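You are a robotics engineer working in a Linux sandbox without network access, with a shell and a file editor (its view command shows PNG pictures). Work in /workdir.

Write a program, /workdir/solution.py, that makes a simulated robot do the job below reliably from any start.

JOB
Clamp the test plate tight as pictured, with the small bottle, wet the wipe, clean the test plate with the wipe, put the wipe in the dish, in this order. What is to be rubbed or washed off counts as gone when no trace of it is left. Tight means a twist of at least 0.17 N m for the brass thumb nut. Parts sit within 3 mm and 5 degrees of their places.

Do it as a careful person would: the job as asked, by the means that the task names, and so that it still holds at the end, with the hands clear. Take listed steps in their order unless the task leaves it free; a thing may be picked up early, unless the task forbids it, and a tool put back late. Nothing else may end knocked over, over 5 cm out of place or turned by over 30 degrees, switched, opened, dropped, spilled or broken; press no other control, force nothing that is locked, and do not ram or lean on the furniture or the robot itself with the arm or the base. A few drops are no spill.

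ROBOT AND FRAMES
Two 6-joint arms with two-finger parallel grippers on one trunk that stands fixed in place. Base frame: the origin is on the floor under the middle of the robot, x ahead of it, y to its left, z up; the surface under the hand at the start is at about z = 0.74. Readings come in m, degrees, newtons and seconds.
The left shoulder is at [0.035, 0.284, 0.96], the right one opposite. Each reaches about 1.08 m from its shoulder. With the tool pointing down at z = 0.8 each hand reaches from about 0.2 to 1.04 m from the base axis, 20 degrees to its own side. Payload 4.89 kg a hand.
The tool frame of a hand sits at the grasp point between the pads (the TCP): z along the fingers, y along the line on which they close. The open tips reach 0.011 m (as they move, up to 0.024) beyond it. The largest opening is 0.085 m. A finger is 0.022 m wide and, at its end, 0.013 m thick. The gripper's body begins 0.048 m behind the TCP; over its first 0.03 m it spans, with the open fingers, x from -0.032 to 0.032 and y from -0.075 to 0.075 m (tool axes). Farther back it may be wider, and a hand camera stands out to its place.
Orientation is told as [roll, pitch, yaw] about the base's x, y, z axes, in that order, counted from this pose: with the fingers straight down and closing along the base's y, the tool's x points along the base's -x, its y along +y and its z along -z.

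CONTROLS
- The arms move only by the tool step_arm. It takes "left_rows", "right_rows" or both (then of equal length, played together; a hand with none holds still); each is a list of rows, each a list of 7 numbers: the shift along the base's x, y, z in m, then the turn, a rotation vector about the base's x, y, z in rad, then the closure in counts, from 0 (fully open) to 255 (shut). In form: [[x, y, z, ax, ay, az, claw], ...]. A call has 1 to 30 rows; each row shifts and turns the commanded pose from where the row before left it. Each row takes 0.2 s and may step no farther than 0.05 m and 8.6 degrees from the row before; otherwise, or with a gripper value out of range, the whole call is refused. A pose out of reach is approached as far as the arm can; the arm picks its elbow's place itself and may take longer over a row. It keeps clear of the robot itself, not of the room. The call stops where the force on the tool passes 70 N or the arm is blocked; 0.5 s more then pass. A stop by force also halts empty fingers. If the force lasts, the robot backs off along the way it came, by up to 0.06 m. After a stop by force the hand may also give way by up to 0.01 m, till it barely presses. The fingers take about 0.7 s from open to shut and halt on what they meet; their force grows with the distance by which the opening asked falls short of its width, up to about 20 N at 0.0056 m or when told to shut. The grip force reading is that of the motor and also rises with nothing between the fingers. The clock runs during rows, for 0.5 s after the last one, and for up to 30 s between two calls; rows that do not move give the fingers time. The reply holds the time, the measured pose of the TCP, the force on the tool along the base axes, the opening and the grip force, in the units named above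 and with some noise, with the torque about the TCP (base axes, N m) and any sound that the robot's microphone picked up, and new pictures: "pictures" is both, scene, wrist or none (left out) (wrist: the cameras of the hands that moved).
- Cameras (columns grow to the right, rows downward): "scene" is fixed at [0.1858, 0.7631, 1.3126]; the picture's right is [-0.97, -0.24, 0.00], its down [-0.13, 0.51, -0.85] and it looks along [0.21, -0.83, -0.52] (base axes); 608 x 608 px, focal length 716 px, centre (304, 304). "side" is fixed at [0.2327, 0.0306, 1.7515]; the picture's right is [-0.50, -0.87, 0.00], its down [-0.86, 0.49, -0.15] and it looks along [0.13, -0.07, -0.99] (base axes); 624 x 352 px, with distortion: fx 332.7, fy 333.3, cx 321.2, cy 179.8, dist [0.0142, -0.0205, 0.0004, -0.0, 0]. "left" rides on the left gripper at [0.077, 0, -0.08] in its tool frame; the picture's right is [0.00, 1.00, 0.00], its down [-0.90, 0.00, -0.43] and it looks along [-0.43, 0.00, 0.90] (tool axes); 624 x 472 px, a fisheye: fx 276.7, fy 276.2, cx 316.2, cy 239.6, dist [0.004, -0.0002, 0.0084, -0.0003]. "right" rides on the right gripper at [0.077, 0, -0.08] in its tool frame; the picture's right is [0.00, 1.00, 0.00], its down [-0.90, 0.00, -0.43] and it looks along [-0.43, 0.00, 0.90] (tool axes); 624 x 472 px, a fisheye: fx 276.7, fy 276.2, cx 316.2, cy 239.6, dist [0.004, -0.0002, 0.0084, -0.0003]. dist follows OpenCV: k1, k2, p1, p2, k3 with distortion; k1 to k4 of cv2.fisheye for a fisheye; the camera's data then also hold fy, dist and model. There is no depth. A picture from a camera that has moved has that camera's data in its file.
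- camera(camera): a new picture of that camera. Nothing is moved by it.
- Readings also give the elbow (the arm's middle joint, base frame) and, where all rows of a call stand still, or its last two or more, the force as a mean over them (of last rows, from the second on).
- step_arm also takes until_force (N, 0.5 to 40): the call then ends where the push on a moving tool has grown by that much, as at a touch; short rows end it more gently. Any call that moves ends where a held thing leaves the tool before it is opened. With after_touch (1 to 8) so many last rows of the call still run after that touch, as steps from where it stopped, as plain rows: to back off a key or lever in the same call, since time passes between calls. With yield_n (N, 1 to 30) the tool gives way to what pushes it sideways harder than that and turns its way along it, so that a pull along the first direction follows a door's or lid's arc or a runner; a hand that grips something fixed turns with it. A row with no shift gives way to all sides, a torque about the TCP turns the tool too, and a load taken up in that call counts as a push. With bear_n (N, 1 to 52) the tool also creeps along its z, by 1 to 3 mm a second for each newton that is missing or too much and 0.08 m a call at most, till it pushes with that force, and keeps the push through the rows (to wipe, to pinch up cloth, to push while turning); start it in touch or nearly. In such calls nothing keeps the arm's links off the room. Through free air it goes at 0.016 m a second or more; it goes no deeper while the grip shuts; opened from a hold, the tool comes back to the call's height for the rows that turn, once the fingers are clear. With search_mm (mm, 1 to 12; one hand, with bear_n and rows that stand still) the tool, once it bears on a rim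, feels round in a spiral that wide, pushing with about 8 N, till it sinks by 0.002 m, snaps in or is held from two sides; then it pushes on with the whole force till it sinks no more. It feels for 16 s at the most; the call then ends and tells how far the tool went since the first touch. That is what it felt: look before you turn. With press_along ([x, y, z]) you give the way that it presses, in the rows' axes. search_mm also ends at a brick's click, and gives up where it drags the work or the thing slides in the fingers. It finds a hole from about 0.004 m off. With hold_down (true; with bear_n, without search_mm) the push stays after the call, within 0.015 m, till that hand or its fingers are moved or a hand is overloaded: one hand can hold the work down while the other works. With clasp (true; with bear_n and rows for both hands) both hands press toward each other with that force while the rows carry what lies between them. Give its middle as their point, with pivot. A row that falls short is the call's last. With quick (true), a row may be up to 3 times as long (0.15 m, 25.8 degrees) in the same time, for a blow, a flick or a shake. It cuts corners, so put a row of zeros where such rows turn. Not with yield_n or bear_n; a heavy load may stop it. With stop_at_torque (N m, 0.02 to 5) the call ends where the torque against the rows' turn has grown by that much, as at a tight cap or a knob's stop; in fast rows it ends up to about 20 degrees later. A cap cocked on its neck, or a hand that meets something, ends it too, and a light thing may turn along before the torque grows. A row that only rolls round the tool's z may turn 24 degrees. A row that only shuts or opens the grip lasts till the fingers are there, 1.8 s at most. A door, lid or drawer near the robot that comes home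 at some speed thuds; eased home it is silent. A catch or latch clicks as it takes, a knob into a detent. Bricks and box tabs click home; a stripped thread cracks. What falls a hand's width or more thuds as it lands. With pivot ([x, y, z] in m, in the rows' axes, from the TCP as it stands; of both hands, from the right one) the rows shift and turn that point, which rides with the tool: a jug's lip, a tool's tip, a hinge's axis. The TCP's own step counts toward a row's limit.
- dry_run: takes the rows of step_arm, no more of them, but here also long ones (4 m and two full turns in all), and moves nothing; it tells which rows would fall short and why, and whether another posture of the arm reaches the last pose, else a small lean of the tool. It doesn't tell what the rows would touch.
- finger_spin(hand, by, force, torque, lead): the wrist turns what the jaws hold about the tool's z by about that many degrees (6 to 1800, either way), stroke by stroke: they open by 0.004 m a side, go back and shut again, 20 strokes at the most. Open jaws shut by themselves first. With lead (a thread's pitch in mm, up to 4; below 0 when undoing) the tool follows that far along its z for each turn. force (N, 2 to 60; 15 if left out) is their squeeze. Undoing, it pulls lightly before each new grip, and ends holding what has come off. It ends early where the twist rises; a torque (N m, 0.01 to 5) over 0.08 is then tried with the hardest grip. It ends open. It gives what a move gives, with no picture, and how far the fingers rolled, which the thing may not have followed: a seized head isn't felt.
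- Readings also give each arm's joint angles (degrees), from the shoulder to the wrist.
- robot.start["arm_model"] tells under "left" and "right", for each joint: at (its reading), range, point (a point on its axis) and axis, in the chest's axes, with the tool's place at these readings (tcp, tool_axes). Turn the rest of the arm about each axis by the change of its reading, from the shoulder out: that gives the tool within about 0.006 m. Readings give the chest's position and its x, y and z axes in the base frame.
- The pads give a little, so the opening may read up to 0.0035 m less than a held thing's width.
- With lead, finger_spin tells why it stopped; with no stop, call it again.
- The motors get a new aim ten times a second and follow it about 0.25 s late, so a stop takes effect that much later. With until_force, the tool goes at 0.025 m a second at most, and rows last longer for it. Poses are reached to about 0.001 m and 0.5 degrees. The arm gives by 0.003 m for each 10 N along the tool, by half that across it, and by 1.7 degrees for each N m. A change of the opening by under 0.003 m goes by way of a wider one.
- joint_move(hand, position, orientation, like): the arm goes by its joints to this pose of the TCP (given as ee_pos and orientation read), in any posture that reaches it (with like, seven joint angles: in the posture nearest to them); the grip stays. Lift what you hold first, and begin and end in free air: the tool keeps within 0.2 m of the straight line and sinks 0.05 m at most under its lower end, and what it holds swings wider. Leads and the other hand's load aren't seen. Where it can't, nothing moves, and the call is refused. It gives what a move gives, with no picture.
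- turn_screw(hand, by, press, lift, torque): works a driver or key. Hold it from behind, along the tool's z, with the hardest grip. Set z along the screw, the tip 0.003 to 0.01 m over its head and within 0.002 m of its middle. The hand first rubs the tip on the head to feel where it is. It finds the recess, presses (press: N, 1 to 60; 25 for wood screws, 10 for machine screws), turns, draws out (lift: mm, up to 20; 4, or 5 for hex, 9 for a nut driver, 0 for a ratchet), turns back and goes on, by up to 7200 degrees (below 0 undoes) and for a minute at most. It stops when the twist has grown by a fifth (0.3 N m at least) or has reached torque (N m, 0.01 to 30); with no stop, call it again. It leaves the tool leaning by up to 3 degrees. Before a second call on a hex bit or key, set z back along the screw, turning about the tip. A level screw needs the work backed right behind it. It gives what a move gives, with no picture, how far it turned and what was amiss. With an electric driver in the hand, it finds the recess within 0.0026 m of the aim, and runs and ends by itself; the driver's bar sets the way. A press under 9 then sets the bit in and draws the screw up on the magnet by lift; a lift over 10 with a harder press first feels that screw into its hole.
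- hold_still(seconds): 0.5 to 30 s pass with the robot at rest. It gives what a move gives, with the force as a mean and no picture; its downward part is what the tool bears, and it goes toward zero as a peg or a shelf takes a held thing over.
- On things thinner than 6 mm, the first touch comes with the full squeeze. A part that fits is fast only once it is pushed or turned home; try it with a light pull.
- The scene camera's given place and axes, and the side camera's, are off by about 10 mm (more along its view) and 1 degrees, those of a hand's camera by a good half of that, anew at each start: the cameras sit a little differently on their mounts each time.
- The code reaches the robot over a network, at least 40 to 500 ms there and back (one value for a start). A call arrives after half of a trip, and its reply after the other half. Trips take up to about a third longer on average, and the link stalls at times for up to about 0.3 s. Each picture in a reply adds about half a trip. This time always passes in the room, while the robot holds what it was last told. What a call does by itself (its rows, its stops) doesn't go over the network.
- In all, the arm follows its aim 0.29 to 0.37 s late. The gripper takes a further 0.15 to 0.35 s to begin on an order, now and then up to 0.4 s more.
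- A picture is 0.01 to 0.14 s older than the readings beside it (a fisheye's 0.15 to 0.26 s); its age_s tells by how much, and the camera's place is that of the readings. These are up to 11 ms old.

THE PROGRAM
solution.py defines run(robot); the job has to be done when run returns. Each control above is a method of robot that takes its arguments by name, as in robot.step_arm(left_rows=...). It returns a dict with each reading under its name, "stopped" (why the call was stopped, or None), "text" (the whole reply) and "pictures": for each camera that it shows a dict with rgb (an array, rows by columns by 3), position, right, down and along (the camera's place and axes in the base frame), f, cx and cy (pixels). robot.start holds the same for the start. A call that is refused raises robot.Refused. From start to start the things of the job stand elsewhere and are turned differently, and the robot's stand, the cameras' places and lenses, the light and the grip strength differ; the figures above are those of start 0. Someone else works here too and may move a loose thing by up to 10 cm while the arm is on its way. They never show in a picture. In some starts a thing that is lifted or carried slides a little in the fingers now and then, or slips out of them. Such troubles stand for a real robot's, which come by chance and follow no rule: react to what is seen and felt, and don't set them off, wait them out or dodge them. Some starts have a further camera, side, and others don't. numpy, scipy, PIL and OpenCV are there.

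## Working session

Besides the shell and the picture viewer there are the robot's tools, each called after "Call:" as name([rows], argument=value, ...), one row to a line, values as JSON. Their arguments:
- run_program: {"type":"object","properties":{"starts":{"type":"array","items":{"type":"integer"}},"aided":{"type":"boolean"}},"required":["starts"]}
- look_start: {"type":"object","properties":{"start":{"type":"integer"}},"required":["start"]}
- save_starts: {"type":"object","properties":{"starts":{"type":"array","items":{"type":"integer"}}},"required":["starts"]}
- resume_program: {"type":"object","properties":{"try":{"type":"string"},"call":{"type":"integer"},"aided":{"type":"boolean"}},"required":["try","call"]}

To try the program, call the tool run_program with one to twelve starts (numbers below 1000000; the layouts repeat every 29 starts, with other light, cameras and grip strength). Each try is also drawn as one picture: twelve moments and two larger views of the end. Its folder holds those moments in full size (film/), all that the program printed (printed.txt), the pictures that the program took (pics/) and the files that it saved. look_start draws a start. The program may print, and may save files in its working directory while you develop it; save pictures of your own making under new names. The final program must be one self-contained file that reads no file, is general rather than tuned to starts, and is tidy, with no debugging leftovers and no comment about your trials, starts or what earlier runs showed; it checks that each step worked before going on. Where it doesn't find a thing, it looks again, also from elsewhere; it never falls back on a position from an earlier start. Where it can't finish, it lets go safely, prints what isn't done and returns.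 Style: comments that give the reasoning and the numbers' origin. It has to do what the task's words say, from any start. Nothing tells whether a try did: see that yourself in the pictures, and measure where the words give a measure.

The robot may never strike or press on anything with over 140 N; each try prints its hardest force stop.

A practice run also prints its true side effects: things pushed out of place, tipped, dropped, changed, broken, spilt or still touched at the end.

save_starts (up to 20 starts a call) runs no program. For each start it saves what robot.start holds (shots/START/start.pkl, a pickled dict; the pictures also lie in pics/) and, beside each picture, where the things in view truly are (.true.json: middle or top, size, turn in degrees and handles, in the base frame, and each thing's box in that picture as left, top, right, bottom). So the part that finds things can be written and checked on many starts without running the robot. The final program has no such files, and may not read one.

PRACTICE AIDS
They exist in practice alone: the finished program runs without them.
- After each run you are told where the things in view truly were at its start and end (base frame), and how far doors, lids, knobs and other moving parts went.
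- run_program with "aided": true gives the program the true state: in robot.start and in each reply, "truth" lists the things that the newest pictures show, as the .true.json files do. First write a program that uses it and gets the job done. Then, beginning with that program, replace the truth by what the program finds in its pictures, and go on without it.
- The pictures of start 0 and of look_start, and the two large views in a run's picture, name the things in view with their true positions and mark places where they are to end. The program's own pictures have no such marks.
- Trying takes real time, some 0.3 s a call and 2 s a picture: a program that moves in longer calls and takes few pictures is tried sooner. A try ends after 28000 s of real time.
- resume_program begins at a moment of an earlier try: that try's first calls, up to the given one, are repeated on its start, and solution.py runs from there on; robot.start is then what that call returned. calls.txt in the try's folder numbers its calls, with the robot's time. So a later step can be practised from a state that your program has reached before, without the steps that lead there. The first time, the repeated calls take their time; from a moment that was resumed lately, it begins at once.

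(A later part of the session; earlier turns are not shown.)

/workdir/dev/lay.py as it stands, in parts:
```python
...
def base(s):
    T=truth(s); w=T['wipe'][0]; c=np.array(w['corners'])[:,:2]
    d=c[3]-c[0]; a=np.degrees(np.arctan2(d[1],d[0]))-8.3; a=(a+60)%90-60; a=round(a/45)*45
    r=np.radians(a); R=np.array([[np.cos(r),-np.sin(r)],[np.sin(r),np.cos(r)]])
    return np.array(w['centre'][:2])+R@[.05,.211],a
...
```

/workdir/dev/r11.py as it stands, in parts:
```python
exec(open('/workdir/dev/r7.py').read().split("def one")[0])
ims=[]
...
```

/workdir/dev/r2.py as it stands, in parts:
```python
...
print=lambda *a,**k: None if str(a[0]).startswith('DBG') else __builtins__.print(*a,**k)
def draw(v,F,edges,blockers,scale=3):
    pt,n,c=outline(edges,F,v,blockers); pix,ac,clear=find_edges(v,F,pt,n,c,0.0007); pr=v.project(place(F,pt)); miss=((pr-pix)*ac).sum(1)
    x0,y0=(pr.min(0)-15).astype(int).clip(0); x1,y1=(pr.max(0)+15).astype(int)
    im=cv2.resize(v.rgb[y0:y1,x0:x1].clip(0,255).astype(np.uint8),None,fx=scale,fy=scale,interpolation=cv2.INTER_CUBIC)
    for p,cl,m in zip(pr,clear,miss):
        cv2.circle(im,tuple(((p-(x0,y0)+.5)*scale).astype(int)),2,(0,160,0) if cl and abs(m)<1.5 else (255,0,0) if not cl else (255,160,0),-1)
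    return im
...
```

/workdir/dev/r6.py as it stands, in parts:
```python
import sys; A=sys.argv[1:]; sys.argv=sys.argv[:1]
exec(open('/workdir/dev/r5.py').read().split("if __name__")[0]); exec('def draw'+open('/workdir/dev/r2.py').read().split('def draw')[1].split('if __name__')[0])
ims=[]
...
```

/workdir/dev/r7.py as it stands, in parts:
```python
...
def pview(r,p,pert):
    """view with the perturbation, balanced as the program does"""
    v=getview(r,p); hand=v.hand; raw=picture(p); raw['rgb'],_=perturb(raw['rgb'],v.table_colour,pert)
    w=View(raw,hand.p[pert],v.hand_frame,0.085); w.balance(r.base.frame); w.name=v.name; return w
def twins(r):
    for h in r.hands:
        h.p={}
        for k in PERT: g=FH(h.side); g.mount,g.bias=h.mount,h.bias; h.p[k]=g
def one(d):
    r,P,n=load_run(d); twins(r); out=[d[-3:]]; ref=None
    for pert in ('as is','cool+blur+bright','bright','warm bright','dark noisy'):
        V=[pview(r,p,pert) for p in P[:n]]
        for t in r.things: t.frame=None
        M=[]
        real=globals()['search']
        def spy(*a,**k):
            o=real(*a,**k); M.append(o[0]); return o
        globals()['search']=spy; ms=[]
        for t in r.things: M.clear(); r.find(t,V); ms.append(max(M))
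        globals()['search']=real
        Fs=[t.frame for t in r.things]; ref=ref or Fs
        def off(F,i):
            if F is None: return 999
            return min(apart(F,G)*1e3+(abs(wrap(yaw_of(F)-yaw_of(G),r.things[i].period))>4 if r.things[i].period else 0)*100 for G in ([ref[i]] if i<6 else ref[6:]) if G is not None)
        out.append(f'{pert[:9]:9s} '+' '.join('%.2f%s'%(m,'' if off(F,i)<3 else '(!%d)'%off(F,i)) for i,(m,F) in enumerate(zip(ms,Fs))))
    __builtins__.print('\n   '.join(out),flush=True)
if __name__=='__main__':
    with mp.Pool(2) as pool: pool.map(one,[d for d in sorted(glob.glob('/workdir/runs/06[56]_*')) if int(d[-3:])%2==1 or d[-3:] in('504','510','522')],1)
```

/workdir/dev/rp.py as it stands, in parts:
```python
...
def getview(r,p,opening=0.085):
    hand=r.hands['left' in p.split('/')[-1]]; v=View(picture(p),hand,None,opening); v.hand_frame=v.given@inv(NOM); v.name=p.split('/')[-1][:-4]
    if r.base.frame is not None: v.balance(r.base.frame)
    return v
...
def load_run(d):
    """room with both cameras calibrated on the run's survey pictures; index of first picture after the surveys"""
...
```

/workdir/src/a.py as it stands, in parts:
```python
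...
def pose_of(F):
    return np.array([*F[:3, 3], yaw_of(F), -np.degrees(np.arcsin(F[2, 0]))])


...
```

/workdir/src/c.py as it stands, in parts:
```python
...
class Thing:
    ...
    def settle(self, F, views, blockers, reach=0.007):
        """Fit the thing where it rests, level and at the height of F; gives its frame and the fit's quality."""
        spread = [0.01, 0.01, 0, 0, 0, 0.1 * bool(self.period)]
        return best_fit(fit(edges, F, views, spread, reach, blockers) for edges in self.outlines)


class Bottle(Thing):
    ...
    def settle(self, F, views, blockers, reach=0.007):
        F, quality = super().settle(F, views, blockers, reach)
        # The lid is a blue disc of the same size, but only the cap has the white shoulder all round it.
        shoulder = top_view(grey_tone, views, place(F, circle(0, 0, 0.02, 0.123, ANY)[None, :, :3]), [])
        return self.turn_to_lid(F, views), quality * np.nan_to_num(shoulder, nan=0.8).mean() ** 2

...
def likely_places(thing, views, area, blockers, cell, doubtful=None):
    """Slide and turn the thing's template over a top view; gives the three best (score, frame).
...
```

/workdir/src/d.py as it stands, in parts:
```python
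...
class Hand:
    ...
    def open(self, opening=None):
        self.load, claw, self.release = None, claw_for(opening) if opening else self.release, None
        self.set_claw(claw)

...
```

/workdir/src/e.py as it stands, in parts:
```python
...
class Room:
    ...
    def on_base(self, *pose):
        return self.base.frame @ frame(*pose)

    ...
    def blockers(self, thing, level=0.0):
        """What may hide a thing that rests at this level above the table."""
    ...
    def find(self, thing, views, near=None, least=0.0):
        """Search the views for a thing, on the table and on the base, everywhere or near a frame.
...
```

View /workdir/pics/m.png

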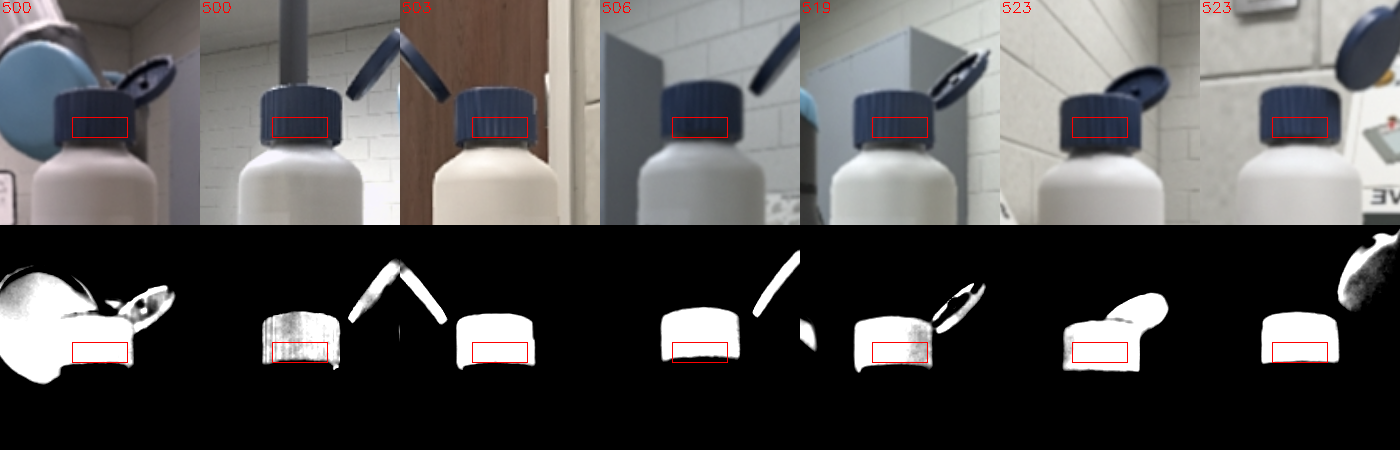

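```bash
cd /workdir; tail -n +73 /tmp/r7.txt; cat > dev/r12.py <<'E'
exec(open('/workdir/dev/r7.py').read().split("def one")[0])
exec('def draw'+open('/workdir/dev/r2.py').read().split('def draw')[1].split('if __name__')[0])
for d in A:
    r,P,n=load_run('/workdir/runs/'+d); twins(r); V=[getview(r,p) for p in P[:n]]
    for t in (r.bottle,r.tail_bar): r.find(t,V)
    for pert in ('as is','cool+blur+bright','bright','blur'):
        V=[pview(r,p,pert) for p in P[:n]]; bl=r.blockers(r.plate,0)
        L=likely_places(r.plate,V,(r.on_base(),(-.18,.38),(-.42,.5)),bl,.003,lambda x,y:(abs(x)<0.2)&(abs(y)<0.235))
        print(d,pert,[('%.2f'%s,'%.2f'%r.plate.settle(F,V,bl,.0075)[1],pose_of(inv(r.base.frame)@F).round(3)[[0,1,3]].tolist()) for s,F in L])
    if d==A[0]:
        F=r.plate.settle(L[0][1],V,bl,.0075)[0]; v=getview(r,P[10]); Image.fromarray(draw(v,F,r.plate.edges,bl)).save('/workdir/pics/m.png')
E
timeout 570 python3 dev/r12.py 065_start504 065_start510 066_start522 065_start508
```

```text
065_start504 as is [('0.47', '0.35', [-0.039, 0.141, 68.0]), ('0.31', '0.06', [-0.105, -0.147, -96.0]), ('0.28', '0.05', [-0.081, -0.141, -120.0])]
065_start504 cool+blur+bright [('0.41', '0.29', [-0.039, 0.141, 68.0]), ('0.30', '0.02', [-0.105, -0.144, -100.0]), ('0.27', '0.01', [0.111, -0.138, -92.0])]
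065_start504 bright [('0.43', '0.34', [-0.036, 0.141, 72.0]), ('0.27', '0.07', [-0.093, -0.144, -112.0]), ('0.25', '0.01', [0.114, -0.138, -88.0])]
065_start504 blur [('0.47', '0.34', [-0.039, 0.141, 68.0]), ('0.31', '0.03', [-0.105, -0.144, -100.0]), ('0.28', '0.01', [-0.081, -0.141, -120.0])]
065_start510 as is [('0.68', '0.40', [-0.042, 0.204, 4.0]), ('0.36', '0.41', [-0.042, 0.204, -176.0]), ('0.28', '0.04', [-0.111, -0.147, -96.0])]
065_start510 cool+blur+bright [('0.54', '0.43', [-0.042, 0.204, 4.0]), ('0.28', '0.02', [-0.117, -0.147, -92.0]), ('0.26', '0.04', [-0.096, -0.141, -108.0])]
065_start510 bright [('0.51', '0.37', [-0.042, 0.204, 4.0]), ('0.26', '0.05', [-0.096, -0.141, -108.0]), ('0.25', '0.02', [0.099, -0.132, -84.0])]
065_start510 blur [('0.67', '0.40', [-0.042, 0.204, 4.0]), ('0.36', '0.37', [-0.042, 0.204, -176.0]), ('0.28', '0.02', [-0.111, -0.147, -96.0])]
066_start522 as is [('0.65', '0.65', [-0.021, 0.21, 84.0]), ('0.40', '0.55', [-0.024, 0.21, -96.0]), ('0.31', '0.05', [-0.105, -0.147, -96.0])]
066_start522 cool+blur+bright [('0.56', '0.64', [-0.021, 0.21, 84.0]), ('0.30', '0.02', [-0.108, -0.144, -100.0]), ('0.27', '0.51', [-0.024, 0.21, -96.0])]
066_start522 bright [('0.52', '0.64', [-0.021, 0.21, 84.0]), ('0.26', '0.04', [-0.096, -0.141, -108.0]), ('0.25', '0.06', [0.105, -0.132, -84.0])]
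066_start522 blur [('0.65', '0.65', [-0.021, 0.21, 84.0]), ('0.41', '0.53', [-0.024, 0.21, -96.0]), ('0.31', '0.03', [-0.105, -0.144, -100.0])]
065_start508 as is [('0.75', '0.91', [-0.024, 0.213, -64.0]), ('0.43', '0.67', [-0.021, 0.216, 116.0]), ('0.31', '0.02', [-0.108, -0.141, -100.0])]
065_start508 cool+blur+bright [('0.65', '0.89', [-0.024, 0.213, -64.0]), ('0.38', '0.63', [-0.021, 0.213, 116.0]), ('0.31', '0.03', [0.147, 0.129, 100.0])]
065_start508 bright [('0.67', '0.90', [-0.024, 0.213, -64.0]), ('0.38', '0.65', [-0.021, 0.216, 116.0]), ('0.27', '0.03', [0.144, 0.135, 96.0])]
065_start508 blur [('0.75', '0.90', [-0.024, 0.213, -64.0]), ('0.43', '0.60', [-0.021, 0.216, 116.0]), ('0.31', '0.01', [-0.108, -0.144, -96.0])]
```

View /workdir/pics/m.png

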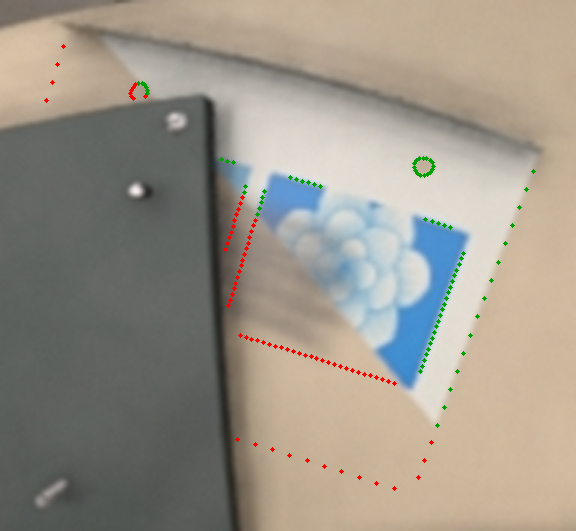

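```bash
cd /workdir && ls && wc -l src/*.py && md5sum solution.py sol_065.py && diff -r src src_065
```

```text
__pycache__
dev
pics
runs
shots
sol_065.py
solution.py
src
src_060
src_061
src_063
src_065
src_v1
start0
truth.txt
   144 src/a.py
   209 src/b.py
   284 src/c.py
   222 src/d.py
   409 src/e.py
   272 src/f.py
   193 src/g.py
   460 src/h.py
  2193 total
d483b719da86afbdf4e99e6a2d6d761d  solution.py
d483b719da86afbdf4e99e6a2d6d761d  sol_065.py
diff -r src/c.py src_065/c.py
144c144
<     rim = rectangle(-0.1, 0.1, -0.075, 0.075, SHEET, (-0.8, 0, 1), 0.008)
---
>     rim = rectangle(-0.1, 0.1, -0.075, 0.075, SHEET, BLUE, 0.008)
```

```bash
cd /workdir && cat src/a.py src/b.py src/c.py
```

```text
"""Clamp the test plate, wet the wipe, clean the plate and put the wipe in the dish.

The clamp base is fixed to the table.  It is the frame for the whole job and the target on
which both hand cameras are calibrated.  Loose things are found by colour in top views made
from several pictures, and measured by fitting their edges to close pictures, also in the hand.
Lengths are in m and angles in degrees.  The sizes of things were measured on the parts; those
of the gripper come from its description.
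"""
import contextlib
import copy
import itertools

import cv2
import numpy as np
from numpy.linalg import inv
from scipy import ndimage, spatial
from scipy.spatial.transform import Rotation

TABLE = 0.74


class Trouble(Exception):
    """A step went wrong; it may be tried again after a new look."""


# ---------------------------------------------------------------- frames

def frame(x=0.0, y=0.0, z=0.0, yaw=0.0, pitch=0.0, roll=0.0):
    """A frame as a 4 x 4 matrix.  Its first five numbers make a pose; hands never need to roll."""
    a, b, c = np.diag(np.radians([roll, pitch, yaw]))
    return twist([x, y, z, *c]) @ twist([0, 0, 0, *b]) @ twist([0, 0, 0, *a])


def twist(v):
    """The frame of a shift v[:3] and a rotation vector v[3:] (rad)."""
    F = np.eye(4)
    F[:3, :3] = cv2.Rodrigues(np.array(v[3:], float))[0]
    F[:3, 3] = v[:3]
    return F


def step_between(A, B):
    """Shift and rotation vector, in the robot's axes, that lead from frame A to frame B."""
    return np.concatenate([B[:3, 3] - A[:3, 3], Rotation.from_matrix(B[:3, :3] @ A[:3, :3].T).as_rotvec()])


def stepped(A, step):
    B = twist(step)
    B[:3, :3] = B[:3, :3] @ A[:3, :3]
    B[:3, 3] += A[:3, 3]
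    return B


def place(F, points):
    return np.asarray(points, float) @ F[:3, :3].T + F[:3, 3]


def local(F, points):
    return (np.asarray(points, float) - F[:3, 3]) @ F[:3, :3]


def yaw_of(F):
    # Read from the y axis, which stays level however the frame is pitched.
    return np.degrees(np.arctan2(-F[0, 1], F[1, 1]))


def pose_of(F):
    return np.array([*F[:3, 3], yaw_of(F), -np.degrees(np.arcsin(F[2, 0]))])


def raised(pose, by):
    return pose + np.array([0, 0, by, 0, 0])


def at_height(pose, z):
    return raised(pose, z - pose[2])


def subdivide(poses, shift, turn):
    """The poses that follow the first one in steps of at most shift (m) and turn (degrees)."""
    out = []
    for a, b in itertools.pairwise(poses):
        count = int(np.ceil(max(np.linalg.norm((b - a)[:3]) / shift, np.linalg.norm((b - a)[3:]) / turn) - 1e-6))
        out += [a + (b - a) * (k + 1) / count for k in range(count)]
    return out


def wrap(angle, period=360.0):
    return (angle + period / 2) % period - period / 2


def apart(A, B):
    return np.hypot(*(A[:2, 3] - B[:2, 3]))


def ramp(x, low, high):
    return np.clip((x - low) / (high - low), 0, 1)


# ---------------------------------------------------------------- the gripper's shape

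def claw_for(opening):
    """Closure count that gives this opening (measured on the gripper)."""
    return int(round(np.interp(opening, [0, 0.018, 0.035, 0.052, 0.085], [255, 200, 150, 100, 0])))


def tip_depth(opening):
    """How far the fingertips reach beyond the TCP; they swing forward as they shut."""
    return np.interp(opening, [0.025, 0.035, 0.052, 0.07, 0.085], [0.024, 0.0232, 0.0208, 0.0165, 0.011])


def gripper_balls(opening):
    """The gripper as balls (x, y, z, radius) in the hand frame.

    The hand frame sits at the TCP and is parallel to the robot's axes when the orientation
    reads zero: z leads back to the wrist, the fingers close along y, the camera is at -x.
    """
    tip, pad = -tip_depth(opening), opening / 2
    balls = [(0, 0, 0.078, 0.032), (0, 0, 0.105, 0.04), (0, 0, 0.135, 0.04), (0, 0, 0.17, 0.042),
             (-0.084, 0, 0.094, 0.026), (-0.05, 0, 0.105, 0.032), (-0.035, 0, 0.135, 0.038),  # camera and bracket
             (0.035, 0, 0.1, 0.03), (0.03, 0, 0.125, 0.034)]  # the box across from it
    for side in (-1, 1):
        balls += [(x, side * (pad + 0.0065), tip + z, 0.0065)
                  for x in (-0.005, 0.005) for z in (0.005, 0.014, 0.023, 0.032, 0.041)]
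        balls += [(x, side * (pad + y), tip + z, 0.011)
                  for x in (-0.007, 0.007) for y, z in ((0.011, 0.054), (0.023, 0.054))]
        balls += [(0, side * (0.046 + pad / 4), 0.062, 0.018), (0, side * 0.046, 0.085, 0.018),
                  (0, side * (0.018 + pad / 2), tip + 0.074, 0.018)]
    return np.array(balls)


def carried(F, balls):
    return np.c_[place(F, balls[:, :3]), balls[:, 3]]


def gap(balls, blocks):
    """The least distance between balls and blocks; a block is a frame, half sizes and a rounding."""
    return min(((np.linalg.norm(np.maximum(abs(local(F, balls[:, :3])) - half, 0), axis=1) - balls[:, 3]).min()
                - radius for F, half, radius in blocks), default=1.0)


def swept(poses, balls):
    """The balls of a hand at many places on its way through the poses."""
    return np.concatenate([carried(frame(*pose), balls) for pose in [poses[0], *subdivide(poses, 0.015, 8)]])


# ---------------------------------------------------------------- pictures

class View:
    """A picture of a hand's fisheye camera."""

    def __init__(self, picture, hand, hand_frame, opening):
        self.rgb = picture["rgb"].astype(np.float32)
        self.hand, self.hand_frame, self.opening = hand, hand_frame, opening
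        u, _, vt = np.linalg.svd(np.array([picture["right"], picture["down"], picture["along"]]).T)
        self.given = np.eye(4)
        self.given[:3, :3], self.given[:3, 3] = u @ vt, picture["position"]
        self.focal = np.array([picture["f"], picture["fy"]])
        self.centre = np.array([picture["cx"], picture["cy"]])
        self.dist = picture["dist"]
        self.table_colour = None

    @property
    def camera(self):
        F = self.given @ self.hand.mount
        F[:2, 3] -= self.hand.bias
        return F

    def project(self, points, camera=None):
        p = local(self.camera if camera is None else camera, points)
        r = np.hypot(p[..., 0], p[..., 1]) + 1e-12
        t = np.arctan2(r, p[..., 2])
        t = t * np.polyval([*self.dist[::-1], 1], t * t)
        return p[..., :2] * (t / r)[..., None] * self.focal + self.centre

    def free_pixels(self, margin=0.003):
        """Mask of the pixels that are inside the lens circle and not hidden by the fingers."""
        rows, cols = self.rgb.shape[:2]
        mask = np.zeros((rows, cols), np.uint8)
        cv2.circle(mask, (cols // 2, rows // 2), int(0.48 * cols), 1, -1)
        mask[:4] = mask[-4:] = 0
        balls = gripper_balls(self.opening)
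        balls = balls[balls[:, 2] < 0.09]
        centres = place(self.hand_frame, balls[:, :3])
        distance = np.linalg.norm(centres - self.camera[:3, 3], axis=1)
        for (u, v), r in zip(self.project(centres), (balls[:, 3] + margin) / distance * self.focal[0]):
            cv2.circle(mask, (int(u), int(v)), int(r + 1), 0, -1)
        return mask

    def sample(self, pixels, image=None):
        """Colours (or the values of another image) at an array of pixels."""
        grid = pixels.astype(np.float32).reshape(-1, pixels.shape[-2], 2)
        out = cv2.remap(self.rgb if image is None else image, grid, None, cv2.INTER_LINEAR)
        return out.reshape(pixels.shape[:-1] + out.shape[2:])

    def colours(self, points):
        """Colours at world points, divided by the table's, and which of the points are seen."""
        pixels = self.project(points)
        return self.sample(pixels) / self.table_colour, self.sample(pixels, self.free_pixels()) > 0

    def balance(self, base):
        """Take the table's colour from the ground round the base, most of which is bare."""
        x, y = np.meshgrid(np.arange(-0.11, 0.26, 0.008), np.arange(-0.29, 0.42, 0.008))
        ground = np.stack([x, y, 0 * x], -1)[(abs(x) > 0.11) | (abs(y) > 0.145)]
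        pixels = self.project(place(base, ground))
        rgb = self.sample(pixels)[self.sample(pixels, self.free_pixels()) > 0] + 1
        tint = rgb / rgb.mean(1, keepdims=True)
        if self.hand.tint is None:
            self.hand.tint = np.median(tint, 0)
        bare = np.abs(tint - self.hand.tint).max(1) < 0.04
        if bare.sum() > 40:
            self.hand.brightness = np.median(rgb[bare].mean(1))
        self.table_colour = (self.hand.tint * self.hand.brightness).astype(np.float32)
        # Overexposed cloth and metal have lost their hue.  It is given back, as it is seen in the shade.
        blue, hue = self.rgb[..., 2:], self.hand.tint / self.hand.tint[2] * (0.84, 0.88, 1)
        self.rgb -= ramp(blue, 245, 254) * np.maximum(self.rgb - blue * hue, 0)


# ---------------------------------------------------------------- fitting edges

# Weights on the table-balanced (r, g, b) that are higher inside a thing than round it.
DARK, RED, BLUE, YELLOW = (-1 / 3, -1 / 3, -1 / 3), (1, -1, 0), (-1, 0, 1), (0.5, 0.5, -1)
ANY = (0, 0, 0)  # for an edge whose background may be lighter or darker


def edge_points(xy, normal, z, colour, wall=0.0, fillet=0.0):
    """Rows of: point on a top edge, level outward normal, colour weights, wall, fillet.

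    Where the camera sees the wall under an edge, the outline is the wall's foot.  A wall of
    nan means that the edge is used only where it is the outline itself.
    """
    return np.array([[*p, z, *n, 0, *colour, wall, fillet] for p, n in zip(xy, normal)])


def rectangle(x0, x1, y0, y1, z, colour, spacing=0.004, **more):
    """Edge points round a rectangle; its corners, which may be rounded, are left out."""
    xy, normal = [], []
    for a, b, n in (((x0, y0), (x1, y0), (0, -1)), ((x0, y1), (x1, y1), (0, 1)),
                    ((x0, y0), (x0, y1), (-1, 0)), ((x1, y0), (x1, y1), (1, 0))):
        length = np.hypot(b[0] - a[0], b[1] - a[1])
        count, corner = max(10, int(length / spacing)), min(0.2, 0.008 / length)
        xy += [np.add(a, t * np.subtract(b, a)) for t in np.linspace(corner, 1 - corner, count)]
        normal += [n] * count
    return edge_points(xy, normal, z, colour, **more)


def circle(x, y, radius, z, colour, count=32, **more):
    turn = np.linspace(0, 2 * np.pi, count, endpoint=False)
    normal = np.stack([np.cos(turn), np.sin(turn)], 1)
    return edge_points(normal * radius + (x, y), normal, z, colour, **more)


def outline(edges, F, view, blockers):
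    """The edge points that this view should show, moved onto the outline (in the frame F)."""
    eye = local(F, view.camera[:3, 3])
    point, normal, wall, fillet = edges[:, :3].copy(), edges[:, 3:6], edges[:, 9], edges[:, 10]
    facing = ((eye - point) * normal).sum(1)
    point[:, 2] -= np.where(facing > 0, np.nan_to_num(wall), 0)
    # On a rounded edge the outline lies where the ray grazes the rounding.
    graze = np.cross(point - eye, np.cross([0, 0, 1], normal))
    graze *= np.sign((graze * normal).sum(1, keepdims=True)) / np.linalg.norm(graze, axis=1, keepdims=True)
    point += fillet[:, None] * (graze - normal - [0, 0, 1])
    world = place(F, point)
    seen = view.sample(view.project(world), view.free_pixels()) > 0
    seen &= ~(np.isnan(wall) & (facing > -0.01)) & ~hidden(world, view.camera[:3, 3], blockers)
    return point[seen], normal[seen], edges[seen, 6:9]


def hidden(points, eye, blockers):
    """Which points lie behind one of the blocks."""
    out = np.zeros(len(points), bool)
    rays = points - eye
    length = (rays ** 2).sum(1)
    for F, half, radius in blockers:
        start, size = local(F, eye), np.add(half, radius + 0.001)
        near = start @ start - (rays @ (F[:3, 3] - eye)) ** 2 / length < size @ size
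        ray = rays[near] @ F[:3, :3] + 1e-12
        a, b = (-size - start) / ray, (size - start) / ray
        out[near] |= np.minimum(a, b).max(1) < np.minimum(np.maximum(a, b).min(1), 1)
    return out


def find_edges(view, F, point, normal, colour, reach):
    """Look across each edge point, up to reach to both sides, for the strongest colour step.

    Gives the pixels found, the pixel normals and which steps are clear enough to count.
    """
    pixel = view.project(place(F, point))
    along = view.project(place(F, point + 0.001 * np.cross([0, 0, 1], normal))) - pixel
    out = view.project(place(F, point + 0.001 * normal)) - pixel
    along /= np.linalg.norm(along, axis=1, keepdims=True)
    across = along[:, ::-1] * [1, -1]
    per_mm = (across * out).sum(1)
    across *= np.sign(per_mm)[:, None]
    window = np.clip(abs(per_mm) * reach * 1000, 1.5, 30)
    s = np.arange(-int(window.max()) - 5, int(window.max()) + 5.1, 0.5)
    line = pixel[:, None] + across[:, None] * s[:, None]
    rgb = sum(view.sample(line + side * along[:, None]) for side in (-1, 0, 1)) / 3 / view.table_colour
    change, s = rgb[:, :-4] - rgb[:, 4:], s[2:-2]
    step = np.where(colour.any(1, keepdims=True), (change * colour[:, None]).sum(2), abs(change).mean(2))
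    best = np.where(abs(s) <= window[:, None], step, -9).argmax(1)
    near = best[:, None] + np.arange(-4, 5)
    values = np.take_along_axis(step, near, 1)
    peak = values[:, 4]
    weight = np.clip(values - 0.5 * peak[:, None], 0, None) + 1e-9
    shift = (weight * s[near]).sum(1) / weight.sum(1)
    clear = (peak > 0.05) & (peak >= values[:, 2:7].max(1))
    return pixel + across * shift[:, None], across, clear


def fit(edges, F, views, spread, reach=0.006, blockers=()):
    """Move the frame F till the edges lie on those in the views.

    spread tells how far F may be off along and about its own axes (m, rad; zero holds it).
    Six more entries let the mount of the views' camera be fitted too.  Gives the new frame and
    the share of the visible edges that were found in place: of those that face x or of those
    that face y, whichever is less, as a bar shifted along itself still matches with its sides.
    """
    spread = np.r_[spread, np.zeros(12 - len(spread))]
    free, x = np.flatnonzero(spread), np.zeros(12)

    def misses(x, found):
        at, mount = F @ twist(x[:6]), twist(x[6:])
        return np.concatenate([((view.project(place(at, point), view.camera @ mount) - pixel) * across).sum(1)
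                               for view, point, pixel, across in found])

    shown = [(view, *outline(edges, F, view, blockers)) for view in views]
    shown = [item for item in shown if len(item[1])]
    mount_before = views[0].hand.mount
    for window in np.geomspace(reach, 0.0007, 5):
        views[0].hand.mount = mount_before @ twist(x[6:])
        steps = [find_edges(view, F @ twist(x[:6]), *rest, window) for view, *rest in shown]
        views[0].hand.mount = mount_before
        found = [(view, point[clear], pixel[clear], across[clear])
                 for (view, point, _, _), (pixel, across, clear) in zip(shown, steps)]
        if sum(len(item[1]) for item in found) < 12:
            return F, 0.0
        for _ in range(4):
            # Gauss-Newton with Cauchy weights, so that stray edges count for little.
< truncated lines 340-348 >
...for _, _, normal, _ in shown]) ** 2
    return F @ twist(x[:6]), (good @ facing / (facing.sum(0) + 1)).min()


def best_fit(fits):
    return max(fits, key=lambda found: found[1])


# ---------------------------------------------------------------- the things of the job

class Thing:
    """A thing with its frame at the middle of its underside and x along its length.

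    size is its box, tone tells from table-balanced colours how much a spot looks like it,
    edges are fitted to pictures, and blocks (middle, half sizes, rounding) stand for it when
    the hand has to keep clear.  period is the turn after which it looks the same (0: round).
    level is the height of what shows its tone, and from_above are other edges for steep views.
    fallen names the other postures in which it may land if it is dropped, each a thing of its own.
    """

    def __init__(self, name, size, tone, edges, period, blocks=None, level=None, from_above=None, fallen=()):
        self.name, self.size, self.tone, self.edges, self.period = name, np.array(size), tone, edges, period
        self.outlines = [edges] if from_above is None else [edges, from_above]
        self.shape = blocks or [((0, 0, size[2] / 2), self.size / 2, 0.0)]
        self.level = size[2] * 0.7 if level is None else level
        self.balls = np.array([(*np.add(middle, p), radius) for middle, half, radius in self.shape for p in
                               itertools.product(*(np.linspace(-h, h, int(np.ceil(h / 0.01)) + 1) for h in half))])
        self.frame, self.hint, self.posture = None, None, "upright"
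        self.models = {"upright": copy.copy(self), **dict(fallen)}

    def assume(self, posture, F):
        """The thing lies at this frame in this posture."""
        vars(self).update(vars(self.models[posture]), models=self.models, posture=posture, frame=F)

    def lose(self, near):
        """The thing's place is no longer known; it is likely to be near this frame."""
        self.assume("upright", None)
        self.hint = frame(*near[:2, 3], TABLE, yaw_of(near))

    def blocks(self, F=None):
        F = self.frame if F is None else F
        return [] if F is None else [(F @ frame(*middle), half, radius) for middle, half, radius in self.shape]

    def template(self, u, v):
        """The tone expected at these spots: 1 on the thing, 0 in a rim round it, else nan."""
        if self.period:
            outside = np.maximum(abs(u) - self.size[0] / 2, abs(v) - self.size[1] / 2)
        else:
            outside = np.hypot(u, v) - self.size[0] / 2
        return np.where(outside < 0.012, 1 - ramp(outside, -0.001, 0.003), np.nan)

    def settle(self, F, views, blockers, reach=0.007):
        """Fit the thing where it rests, level and at the height of F; gives its frame and the fit's quality."""
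        spread = [0.01, 0.01, 0, 0, 0, 0.1 * bool(self.period)]
        return best_fit(fit(edges, F, views, spread, reach, blockers) for edges in self.outlines)


class Bottle(Thing):
    """It is found by its blue cap; x points the way that the open lid hangs."""

    def settle(self, F, views, blockers, reach=0.007):
        F, quality = super().settle(F, views, blockers, reach)
        # The lid is a blue disc of the same size, but only the cap has the white shoulder all round it.
        shoulder = top_view(grey_tone, views, place(F, circle(0, 0, 0.02, 0.123, ANY)[None, :, :3]), [])
        return self.turn_to_lid(F, views), quality * np.nan_to_num(shoulder, nan=0.8).mean() ** 2

    @staticmethod
    def turn_to_lid(F, views):
        """Turn the frame so that x points where the lid, a disc leaning 50 degrees, is seen."""
        disc = place(frame(0.031, 0, 0.162, pitch=-50), circle(0, 0, 0.012, 0, ANY, 16)[:, :3])
        turns = np.arange(0, 360, 4)
        tone = top_view(navy_tone, views, np.array([place(F @ frame(yaw=turn), disc) for turn in turns]), [])
        score = ndimage.gaussian_filter1d(np.nan_to_num(tone, nan=0.3).mean(1), 3, mode="wrap")
        return F @ frame(yaw=turns[score.argmax()])


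class Plate(Thing):
    """The plate looks pale, with two blue pictures and a step wedge that tell its turn."""

    def template(self, u, v):
        tone = 0.35 * super().template(u, v)
        tone[(abs(abs(u) - 0.045) < 0.041) & (abs(v - 0.001) < 0.0335)] = 1
        tone[(abs(u + 0.02) < 0.024) & (abs(v + 0.0415) < 0.005)] = 1
        tone[np.hypot(u - 0.046, v - 0.003) < 0.031] = 0.55
        tone[(v > -0.018) & (abs(u + 0.046) < 0.5 * (0.022 - v))] = 0.4
        return tone


def chroma(rgb, weights):
    """A colour difference with the brightness divided out, so that shadows don't count."""
    return rgb @ np.array(weights, np.float32) / (rgb.mean(-1) + 0.02)


# The limits lie between the table (0) and the things: bare metal and white cloth read about
# 0.25 on BLUE, the print and the cap 0.5 to 1, the red bar 1.2 on RED, brass 1 on YELLOW.
def grey_tone(rgb):
    return ramp(chroma(rgb, BLUE), 0.04, 0.16)


def silver_tone(rgb):
    # Green falls short of the mean of red and blue by 0.045 on the silver bar and by 0.018 on the plate.
    return grey_tone(rgb) * ramp(chroma(rgb, (0.5, -1, 0.5)), 0.018, 0.036) * (1 - ramp(chroma(rgb, BLUE), 0.33, 0.5))


def print_tone(rgb):
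    return ramp(chroma(rgb, BLUE), 0.0, 0.75)


def red_tone(rgb):
    return ramp(chroma(rgb, RED), 0.35, 0.8)


def brass_tone(rgb):
    return ramp(chroma(rgb, YELLOW), 0.12, 0.45) * (1 - red_tone(rgb))


def navy_tone(rgb):
    return ramp(chroma(rgb, BLUE), 0.36, 0.54) * (1 - ramp(rgb[..., 1], 0.75, 0.9))


def dark_tone(rgb):
    return 1 - ramp(rgb.mean(-1), 0.6, 0.85)


BASE_TOP, SHEET = 0.016, 0.0006
PLATE_TOP = BASE_TOP + SHEET
NUT_SEAT = PLATE_TOP + 0.013
STUD_X, STUD_Y, STUD_TOP = 0.054, 0.060, 0.037
PIN_X, PIN_Y, PIN_TOP = -0.063, 0.11, 0.0275
CAP = (-1, 0, 0.7)  # blue, and darker than the white shoulder
HOLE = (0.5, 0, -1)  # a hole is darker or, with the table behind it, less blue than the metal


def make_base():
    """A dark slab with two threaded studs at its back and two catch pins at its front."""
    studs = [((STUD_X, y, STUD_TOP / 2), (0, 0, STUD_TOP / 2 - 0.003), 0.003) for y in (-STUD_Y, STUD_Y)]
    pins = [((PIN_X, y, PIN_TOP / 2), (0, 0, PIN_TOP / 2 - 0.003), 0.003) for y in (-PIN_Y, PIN_Y)]
    # The foot lies in its own shadow, so only the rounded top edges are used.
    edges = rectangle(-0.1003, 0.1003, -0.1353, 0.1353, BASE_TOP, DARK, wall=np.nan, fillet=0.0025)
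    return Thing("base", (0.2, 0.27, BASE_TOP), dark_tone, edges, 180,
                 [((0, 0, BASE_TOP / 2), (0.1, 0.135, BASE_TOP / 2), 0)] + studs + pins, BASE_TOP)


def make_plate():
    """A printed sheet whose lip stands along the +y edge, next to the holes."""
    edges = np.concatenate([rectangle(x0, x1, -0.0327, 0.0343, SHEET, BLUE, 0.003)
                            for x0, x1 in ((-0.086, -0.004), (0.004, 0.086))])
    edges = edges[(abs(edges[:, 0] - 0.046) > 0.021) | (edges[:, 4] < 0.5)]  # the flower reaches the rim
    wedge = rectangle(-0.06, 0.0035, -0.0466, -0.0367, SHEET, BLUE, 0.003)
    rim = rectangle(-0.1, 0.1, -0.075, 0.075, SHEET, (-0.8, 0, 1), 0.008)
    edges = np.concatenate([edges, wedge[wedge[:, 4] < -0.5], rim[rim[:, 4] < 0.5]]
                           + [circle(x, STUD_X, 0.0036, SHEET, HOLE, 16) for x in (-STUD_Y, STUD_Y)])
    return Plate("plate", (0.2, 0.15, 0.018), print_tone, edges, 360,
                 [((0, 0, 0), (0.1, 0.075, SHEET / 2), 0), ((0, 0.075, 0.009), (0.1, SHEET / 2, 0.009), 0)], SHEET)


def make_head_bar():
    """The silver bar.  Its walls mirror the table, so the top edges count from every side; it has no wrong way up."""
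    edges = np.concatenate([rectangle(-0.095, 0.095, -0.011, 0.011, 0.013, ANY)]
                           + [circle(x, 0, 0.0034, 0.013, DARK, 20) for x in (-STUD_Y, STUD_Y)])
    on_side = Thing("silver bar", (0.19, 0.013, 0.022), silver_tone,
                    rectangle(-0.095, 0.095, -0.0065, 0.0065, 0.022, ANY), 180)
    return Thing("silver bar", (0.19, 0.022, 0.013), grey_tone, edges, 180, fallen={"on its side": on_side})


def make_tail_bar():
    """The red bar, with two sockets in its underside."""
    def bar(width, height, *sockets, fallen=()):
        edges = rectangle(-0.1198, 0.1198, 0.0002 - width / 2, width / 2 - 0.0002, height, RED, wall=height)
        edges = np.concatenate([edges] + [circle(x, 0, 0.003, height, DARK, 32) for x in sockets])
        return Thing("red bar", (0.24, width, height), red_tone, edges, 180, fallen=fallen)

    return bar(0.018, 0.015, fallen={"on its side": bar(0.015, 0.018), "on its back": bar(0.018, 0.015, -PIN_Y, PIN_Y)})


def make_nut():
    """A knurled disc, 24.4 mm wide and 10.2 mm thick, on a collar 14 mm wide and 4 mm high."""
    def flat(top, fallen=()):
        edges = np.r_[circle(0, 0, 0.0122, top, YELLOW, 40, wall=0.0102), circle(0, 0, 0.0038, 0.0142, DARK, 16)]
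        ball = [((0, 0, 0.0075), (0, 0, 0), 0.0125)]
        return Thing("nut", (0.025, 0.025, 0.015), brass_tone, edges, 0, ball, fallen=fallen)

    # On its rim, the frame lies under the disc's middle and x points to the collar.
    rim = [edge_points([(x, 0.0122 * side)], [(0, side)], 0.0244, YELLOW, fillet=0.0122)
           for x in np.linspace(-0.004, 0.004, 8) for side in (-1, 1)]
    for x, radius, turns in ((-0.0051, 0.0122, range(-60, 61, 10)), (0.0051, 0.0122, (-60, -50, 50, 60)),
                             (0.0091, 0.007, range(-45, 46, 10))):
        rim += [edge_points([(x, y)], [(np.sign(x), 0)], 0.0122 + z, YELLOW, wall=2 * z)
                for y, z in radius * np.c_[np.sin(np.radians(turns)), np.cos(np.radians(turns))]]
    on_rim = Thing("nut", (0.014, 0.025, 0.025), brass_tone, np.concatenate(rim), 360,
                   [((0, 0, 0.0122), (0, 0, 0), 0.0125)])
    return flat(0.0142, {"on its rim": on_rim, "on its head": flat(0.0102), "aslant": flat(0.0142)})


def make_bottle():
    blocks = [((0, 0, 0.06), (0, 0, 0.05), 0.025), ((0, 0, 0.137), (0, 0, 0), 0.02),
              ((0.031, 0, 0.162), (0, 0, 0), 0.019)]
    # From aside the foot of the cap's wall stands out; from above, its top.
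    foot, top = (circle(0, 0, 0.016, 0.147, CAP, 40, wall=wall) for wall in (0.017, 0))
    return Bottle("bottle", (0.034, 0.034, 0.175), navy_tone, foot, 0, blocks, 0.141, top)


def make_wipe():
    return Thing("wipe", (0.076, 0.076, 0.005), grey_tone,
                 rectangle(-0.038, 0.038, -0.038, 0.038, 0.005, BLUE, wall=0.003), 90)


def make_dish():
    walls = [((x * 0.061, y * 0.051, 0.011), (0.004 if x else 0.065, 0.004 if y else 0.055, 0.011), 0)
             for x, y in ((1, 0), (-1, 0), (0, 1), (0, -1))]
    # The rim overhangs, so that in steep views its near side is an outline too.
    far_rim, rim = (rectangle(-0.065, 0.065, -0.055, 0.055, 0.022, BLUE, wall=wall) for wall in (np.nan, 0))
    return Thing("dish", (0.13, 0.11, 0.022), grey_tone, far_rim, 180, walls, from_above=rim)


# ---------------------------------------------------------------- searching

def top_view(tone, views, points, blockers):
    """The mean tone over the views at a grid of world points; nan where none sees them."""
    total, weights = 0.0, 0.0
    for view in views:
        rgb, seen = view.colours(points)
        seen &= ~hidden(points.reshape(-1, 3), view.camera[:3, 3], blockers).reshape(seen.shape)
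        # Flat views smear whatever has height, so steep ones count most; under 20 degrees not at all.
        ray = view.camera[:3, 3] - points
        steep = ray[..., 2] / np.linalg.norm(ray, axis=-1)
        weight = np.where(seen & (steep > 0.34), steep ** 8, 0)
        total, weights = total + weight * tone(rgb), weights + weight
    return np.where(weights > 0, total / (weights + 1e-12), np.nan)


def likely_places(thing, views, area, blockers, cell, doubtful=None):
    """Slide and turn the thing's template over a top view; gives the three best (score, frame).

    area is a frame on the surface and the x and y limits of the search in it.  Where
    doubtful(x, y) is true, bare table doesn't count against the thing.
    """
    F, (x0, x1), (y0, y1) = area
    x, y = np.meshgrid(np.arange(x0, x1, cell), np.arange(y0, y1, cell), indexing="ij")
    tone = top_view(thing.tone, views, place(F, np.stack([x, y, 0 * x + thing.level], -1)), blockers)
    if doubtful:
        tone[doubtful(x, y) & (tone < 0.15)] = np.nan
    seen = np.isfinite(tone).astype(np.float32)
    tone = np.nan_to_num(tone).astype(np.float32)
    half = int(np.hypot(*thing.size[:2]) / 2 / cell) + 6
    a, b = np.mgrid[-half:half + 1, -half:half + 1] * cell

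    def correlate(image, kernel):
        return cv2.filter2D(image, -1, kernel.astype(np.float32), borderType=cv2.BORDER_CONSTANT)

    turns = np.arange(0, thing.period or 1, 4)
    scores = []
    for turn in np.radians(turns):
        t = thing.template(a * np.cos(turn) + b * np.sin(turn), b * np.cos(turn) - a * np.sin(turn))
        w = np.isfinite(t) / np.isfinite(t).sum()
        variance, t = np.nanvar(t), np.nan_to_num(t)
        error = correlate(tone ** 2, w) - 2 * correlate(tone, w * t) + correlate(seen, w * t * t)
        # 1 is a perfect match and 0 no better than a plain surface; what is hidden proves nothing.
        match = 1 - error / np.maximum(correlate(seen, w), 0.05) / variance
        scores.append(match * np.sqrt(abs(correlate(seen, t / t.sum()))))
    scores, out = np.array(scores), []
    for _ in range(3):
        k, i, j = np.unravel_index(scores.argmax(), scores.shape)
        out.append((scores[k, i, j], F @ frame(x[i, j], y[i, j], 0, turns[k])))
        alike = abs(wrap(turns - turns[k], thing.period or 360)) < 30
        scores[alike, max(i - 6, 0):i + 7, max(j - 6, 0):j + 7] = -1
    return out


def cloth_patches(rgb, ground, seen):
    """Masks of the patches of cloth colour in a top view (2 mm cells) where it differs from an earlier one.

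    The colour alone won't do: metal has much the same.  The wipe covers 30 to 58 square cm.
    """
    rgb, ground = (ndimage.gaussian_filter(image, (1, 1, 0)) for image in (rgb, ground))
    mask = seen & (abs(rgb - ground).max(-1) > 0.04) & (abs(chroma(rgb, BLUE) - 0.19) < 0.1) & (rgb.mean(-1) > 0.55)
    mask = ndimage.binary_closing(ndimage.binary_opening(mask, iterations=2), iterations=4)
    labels, count = ndimage.label(ndimage.binary_fill_holes(mask))
    return [labels == k + 1 for k in range(count) if 8 < (labels == k + 1).sum() * 0.04 < 80]


def search(thing, views, area, blockers, cell=0.003, doubtful=None):
    """How well the thing's look and edges match the views at best (0: nowhere), and its frame there."""
    best = 0.0, None
    for score, F in likely_places(thing, views, area, blockers, cell, doubtful):
        if score > 0.35:
            F, quality = thing.settle(F, views, blockers, 2.5 * cell)
            if quality > 0.3 and score * quality > best[0]:
                best = score * quality, F
    return best
```

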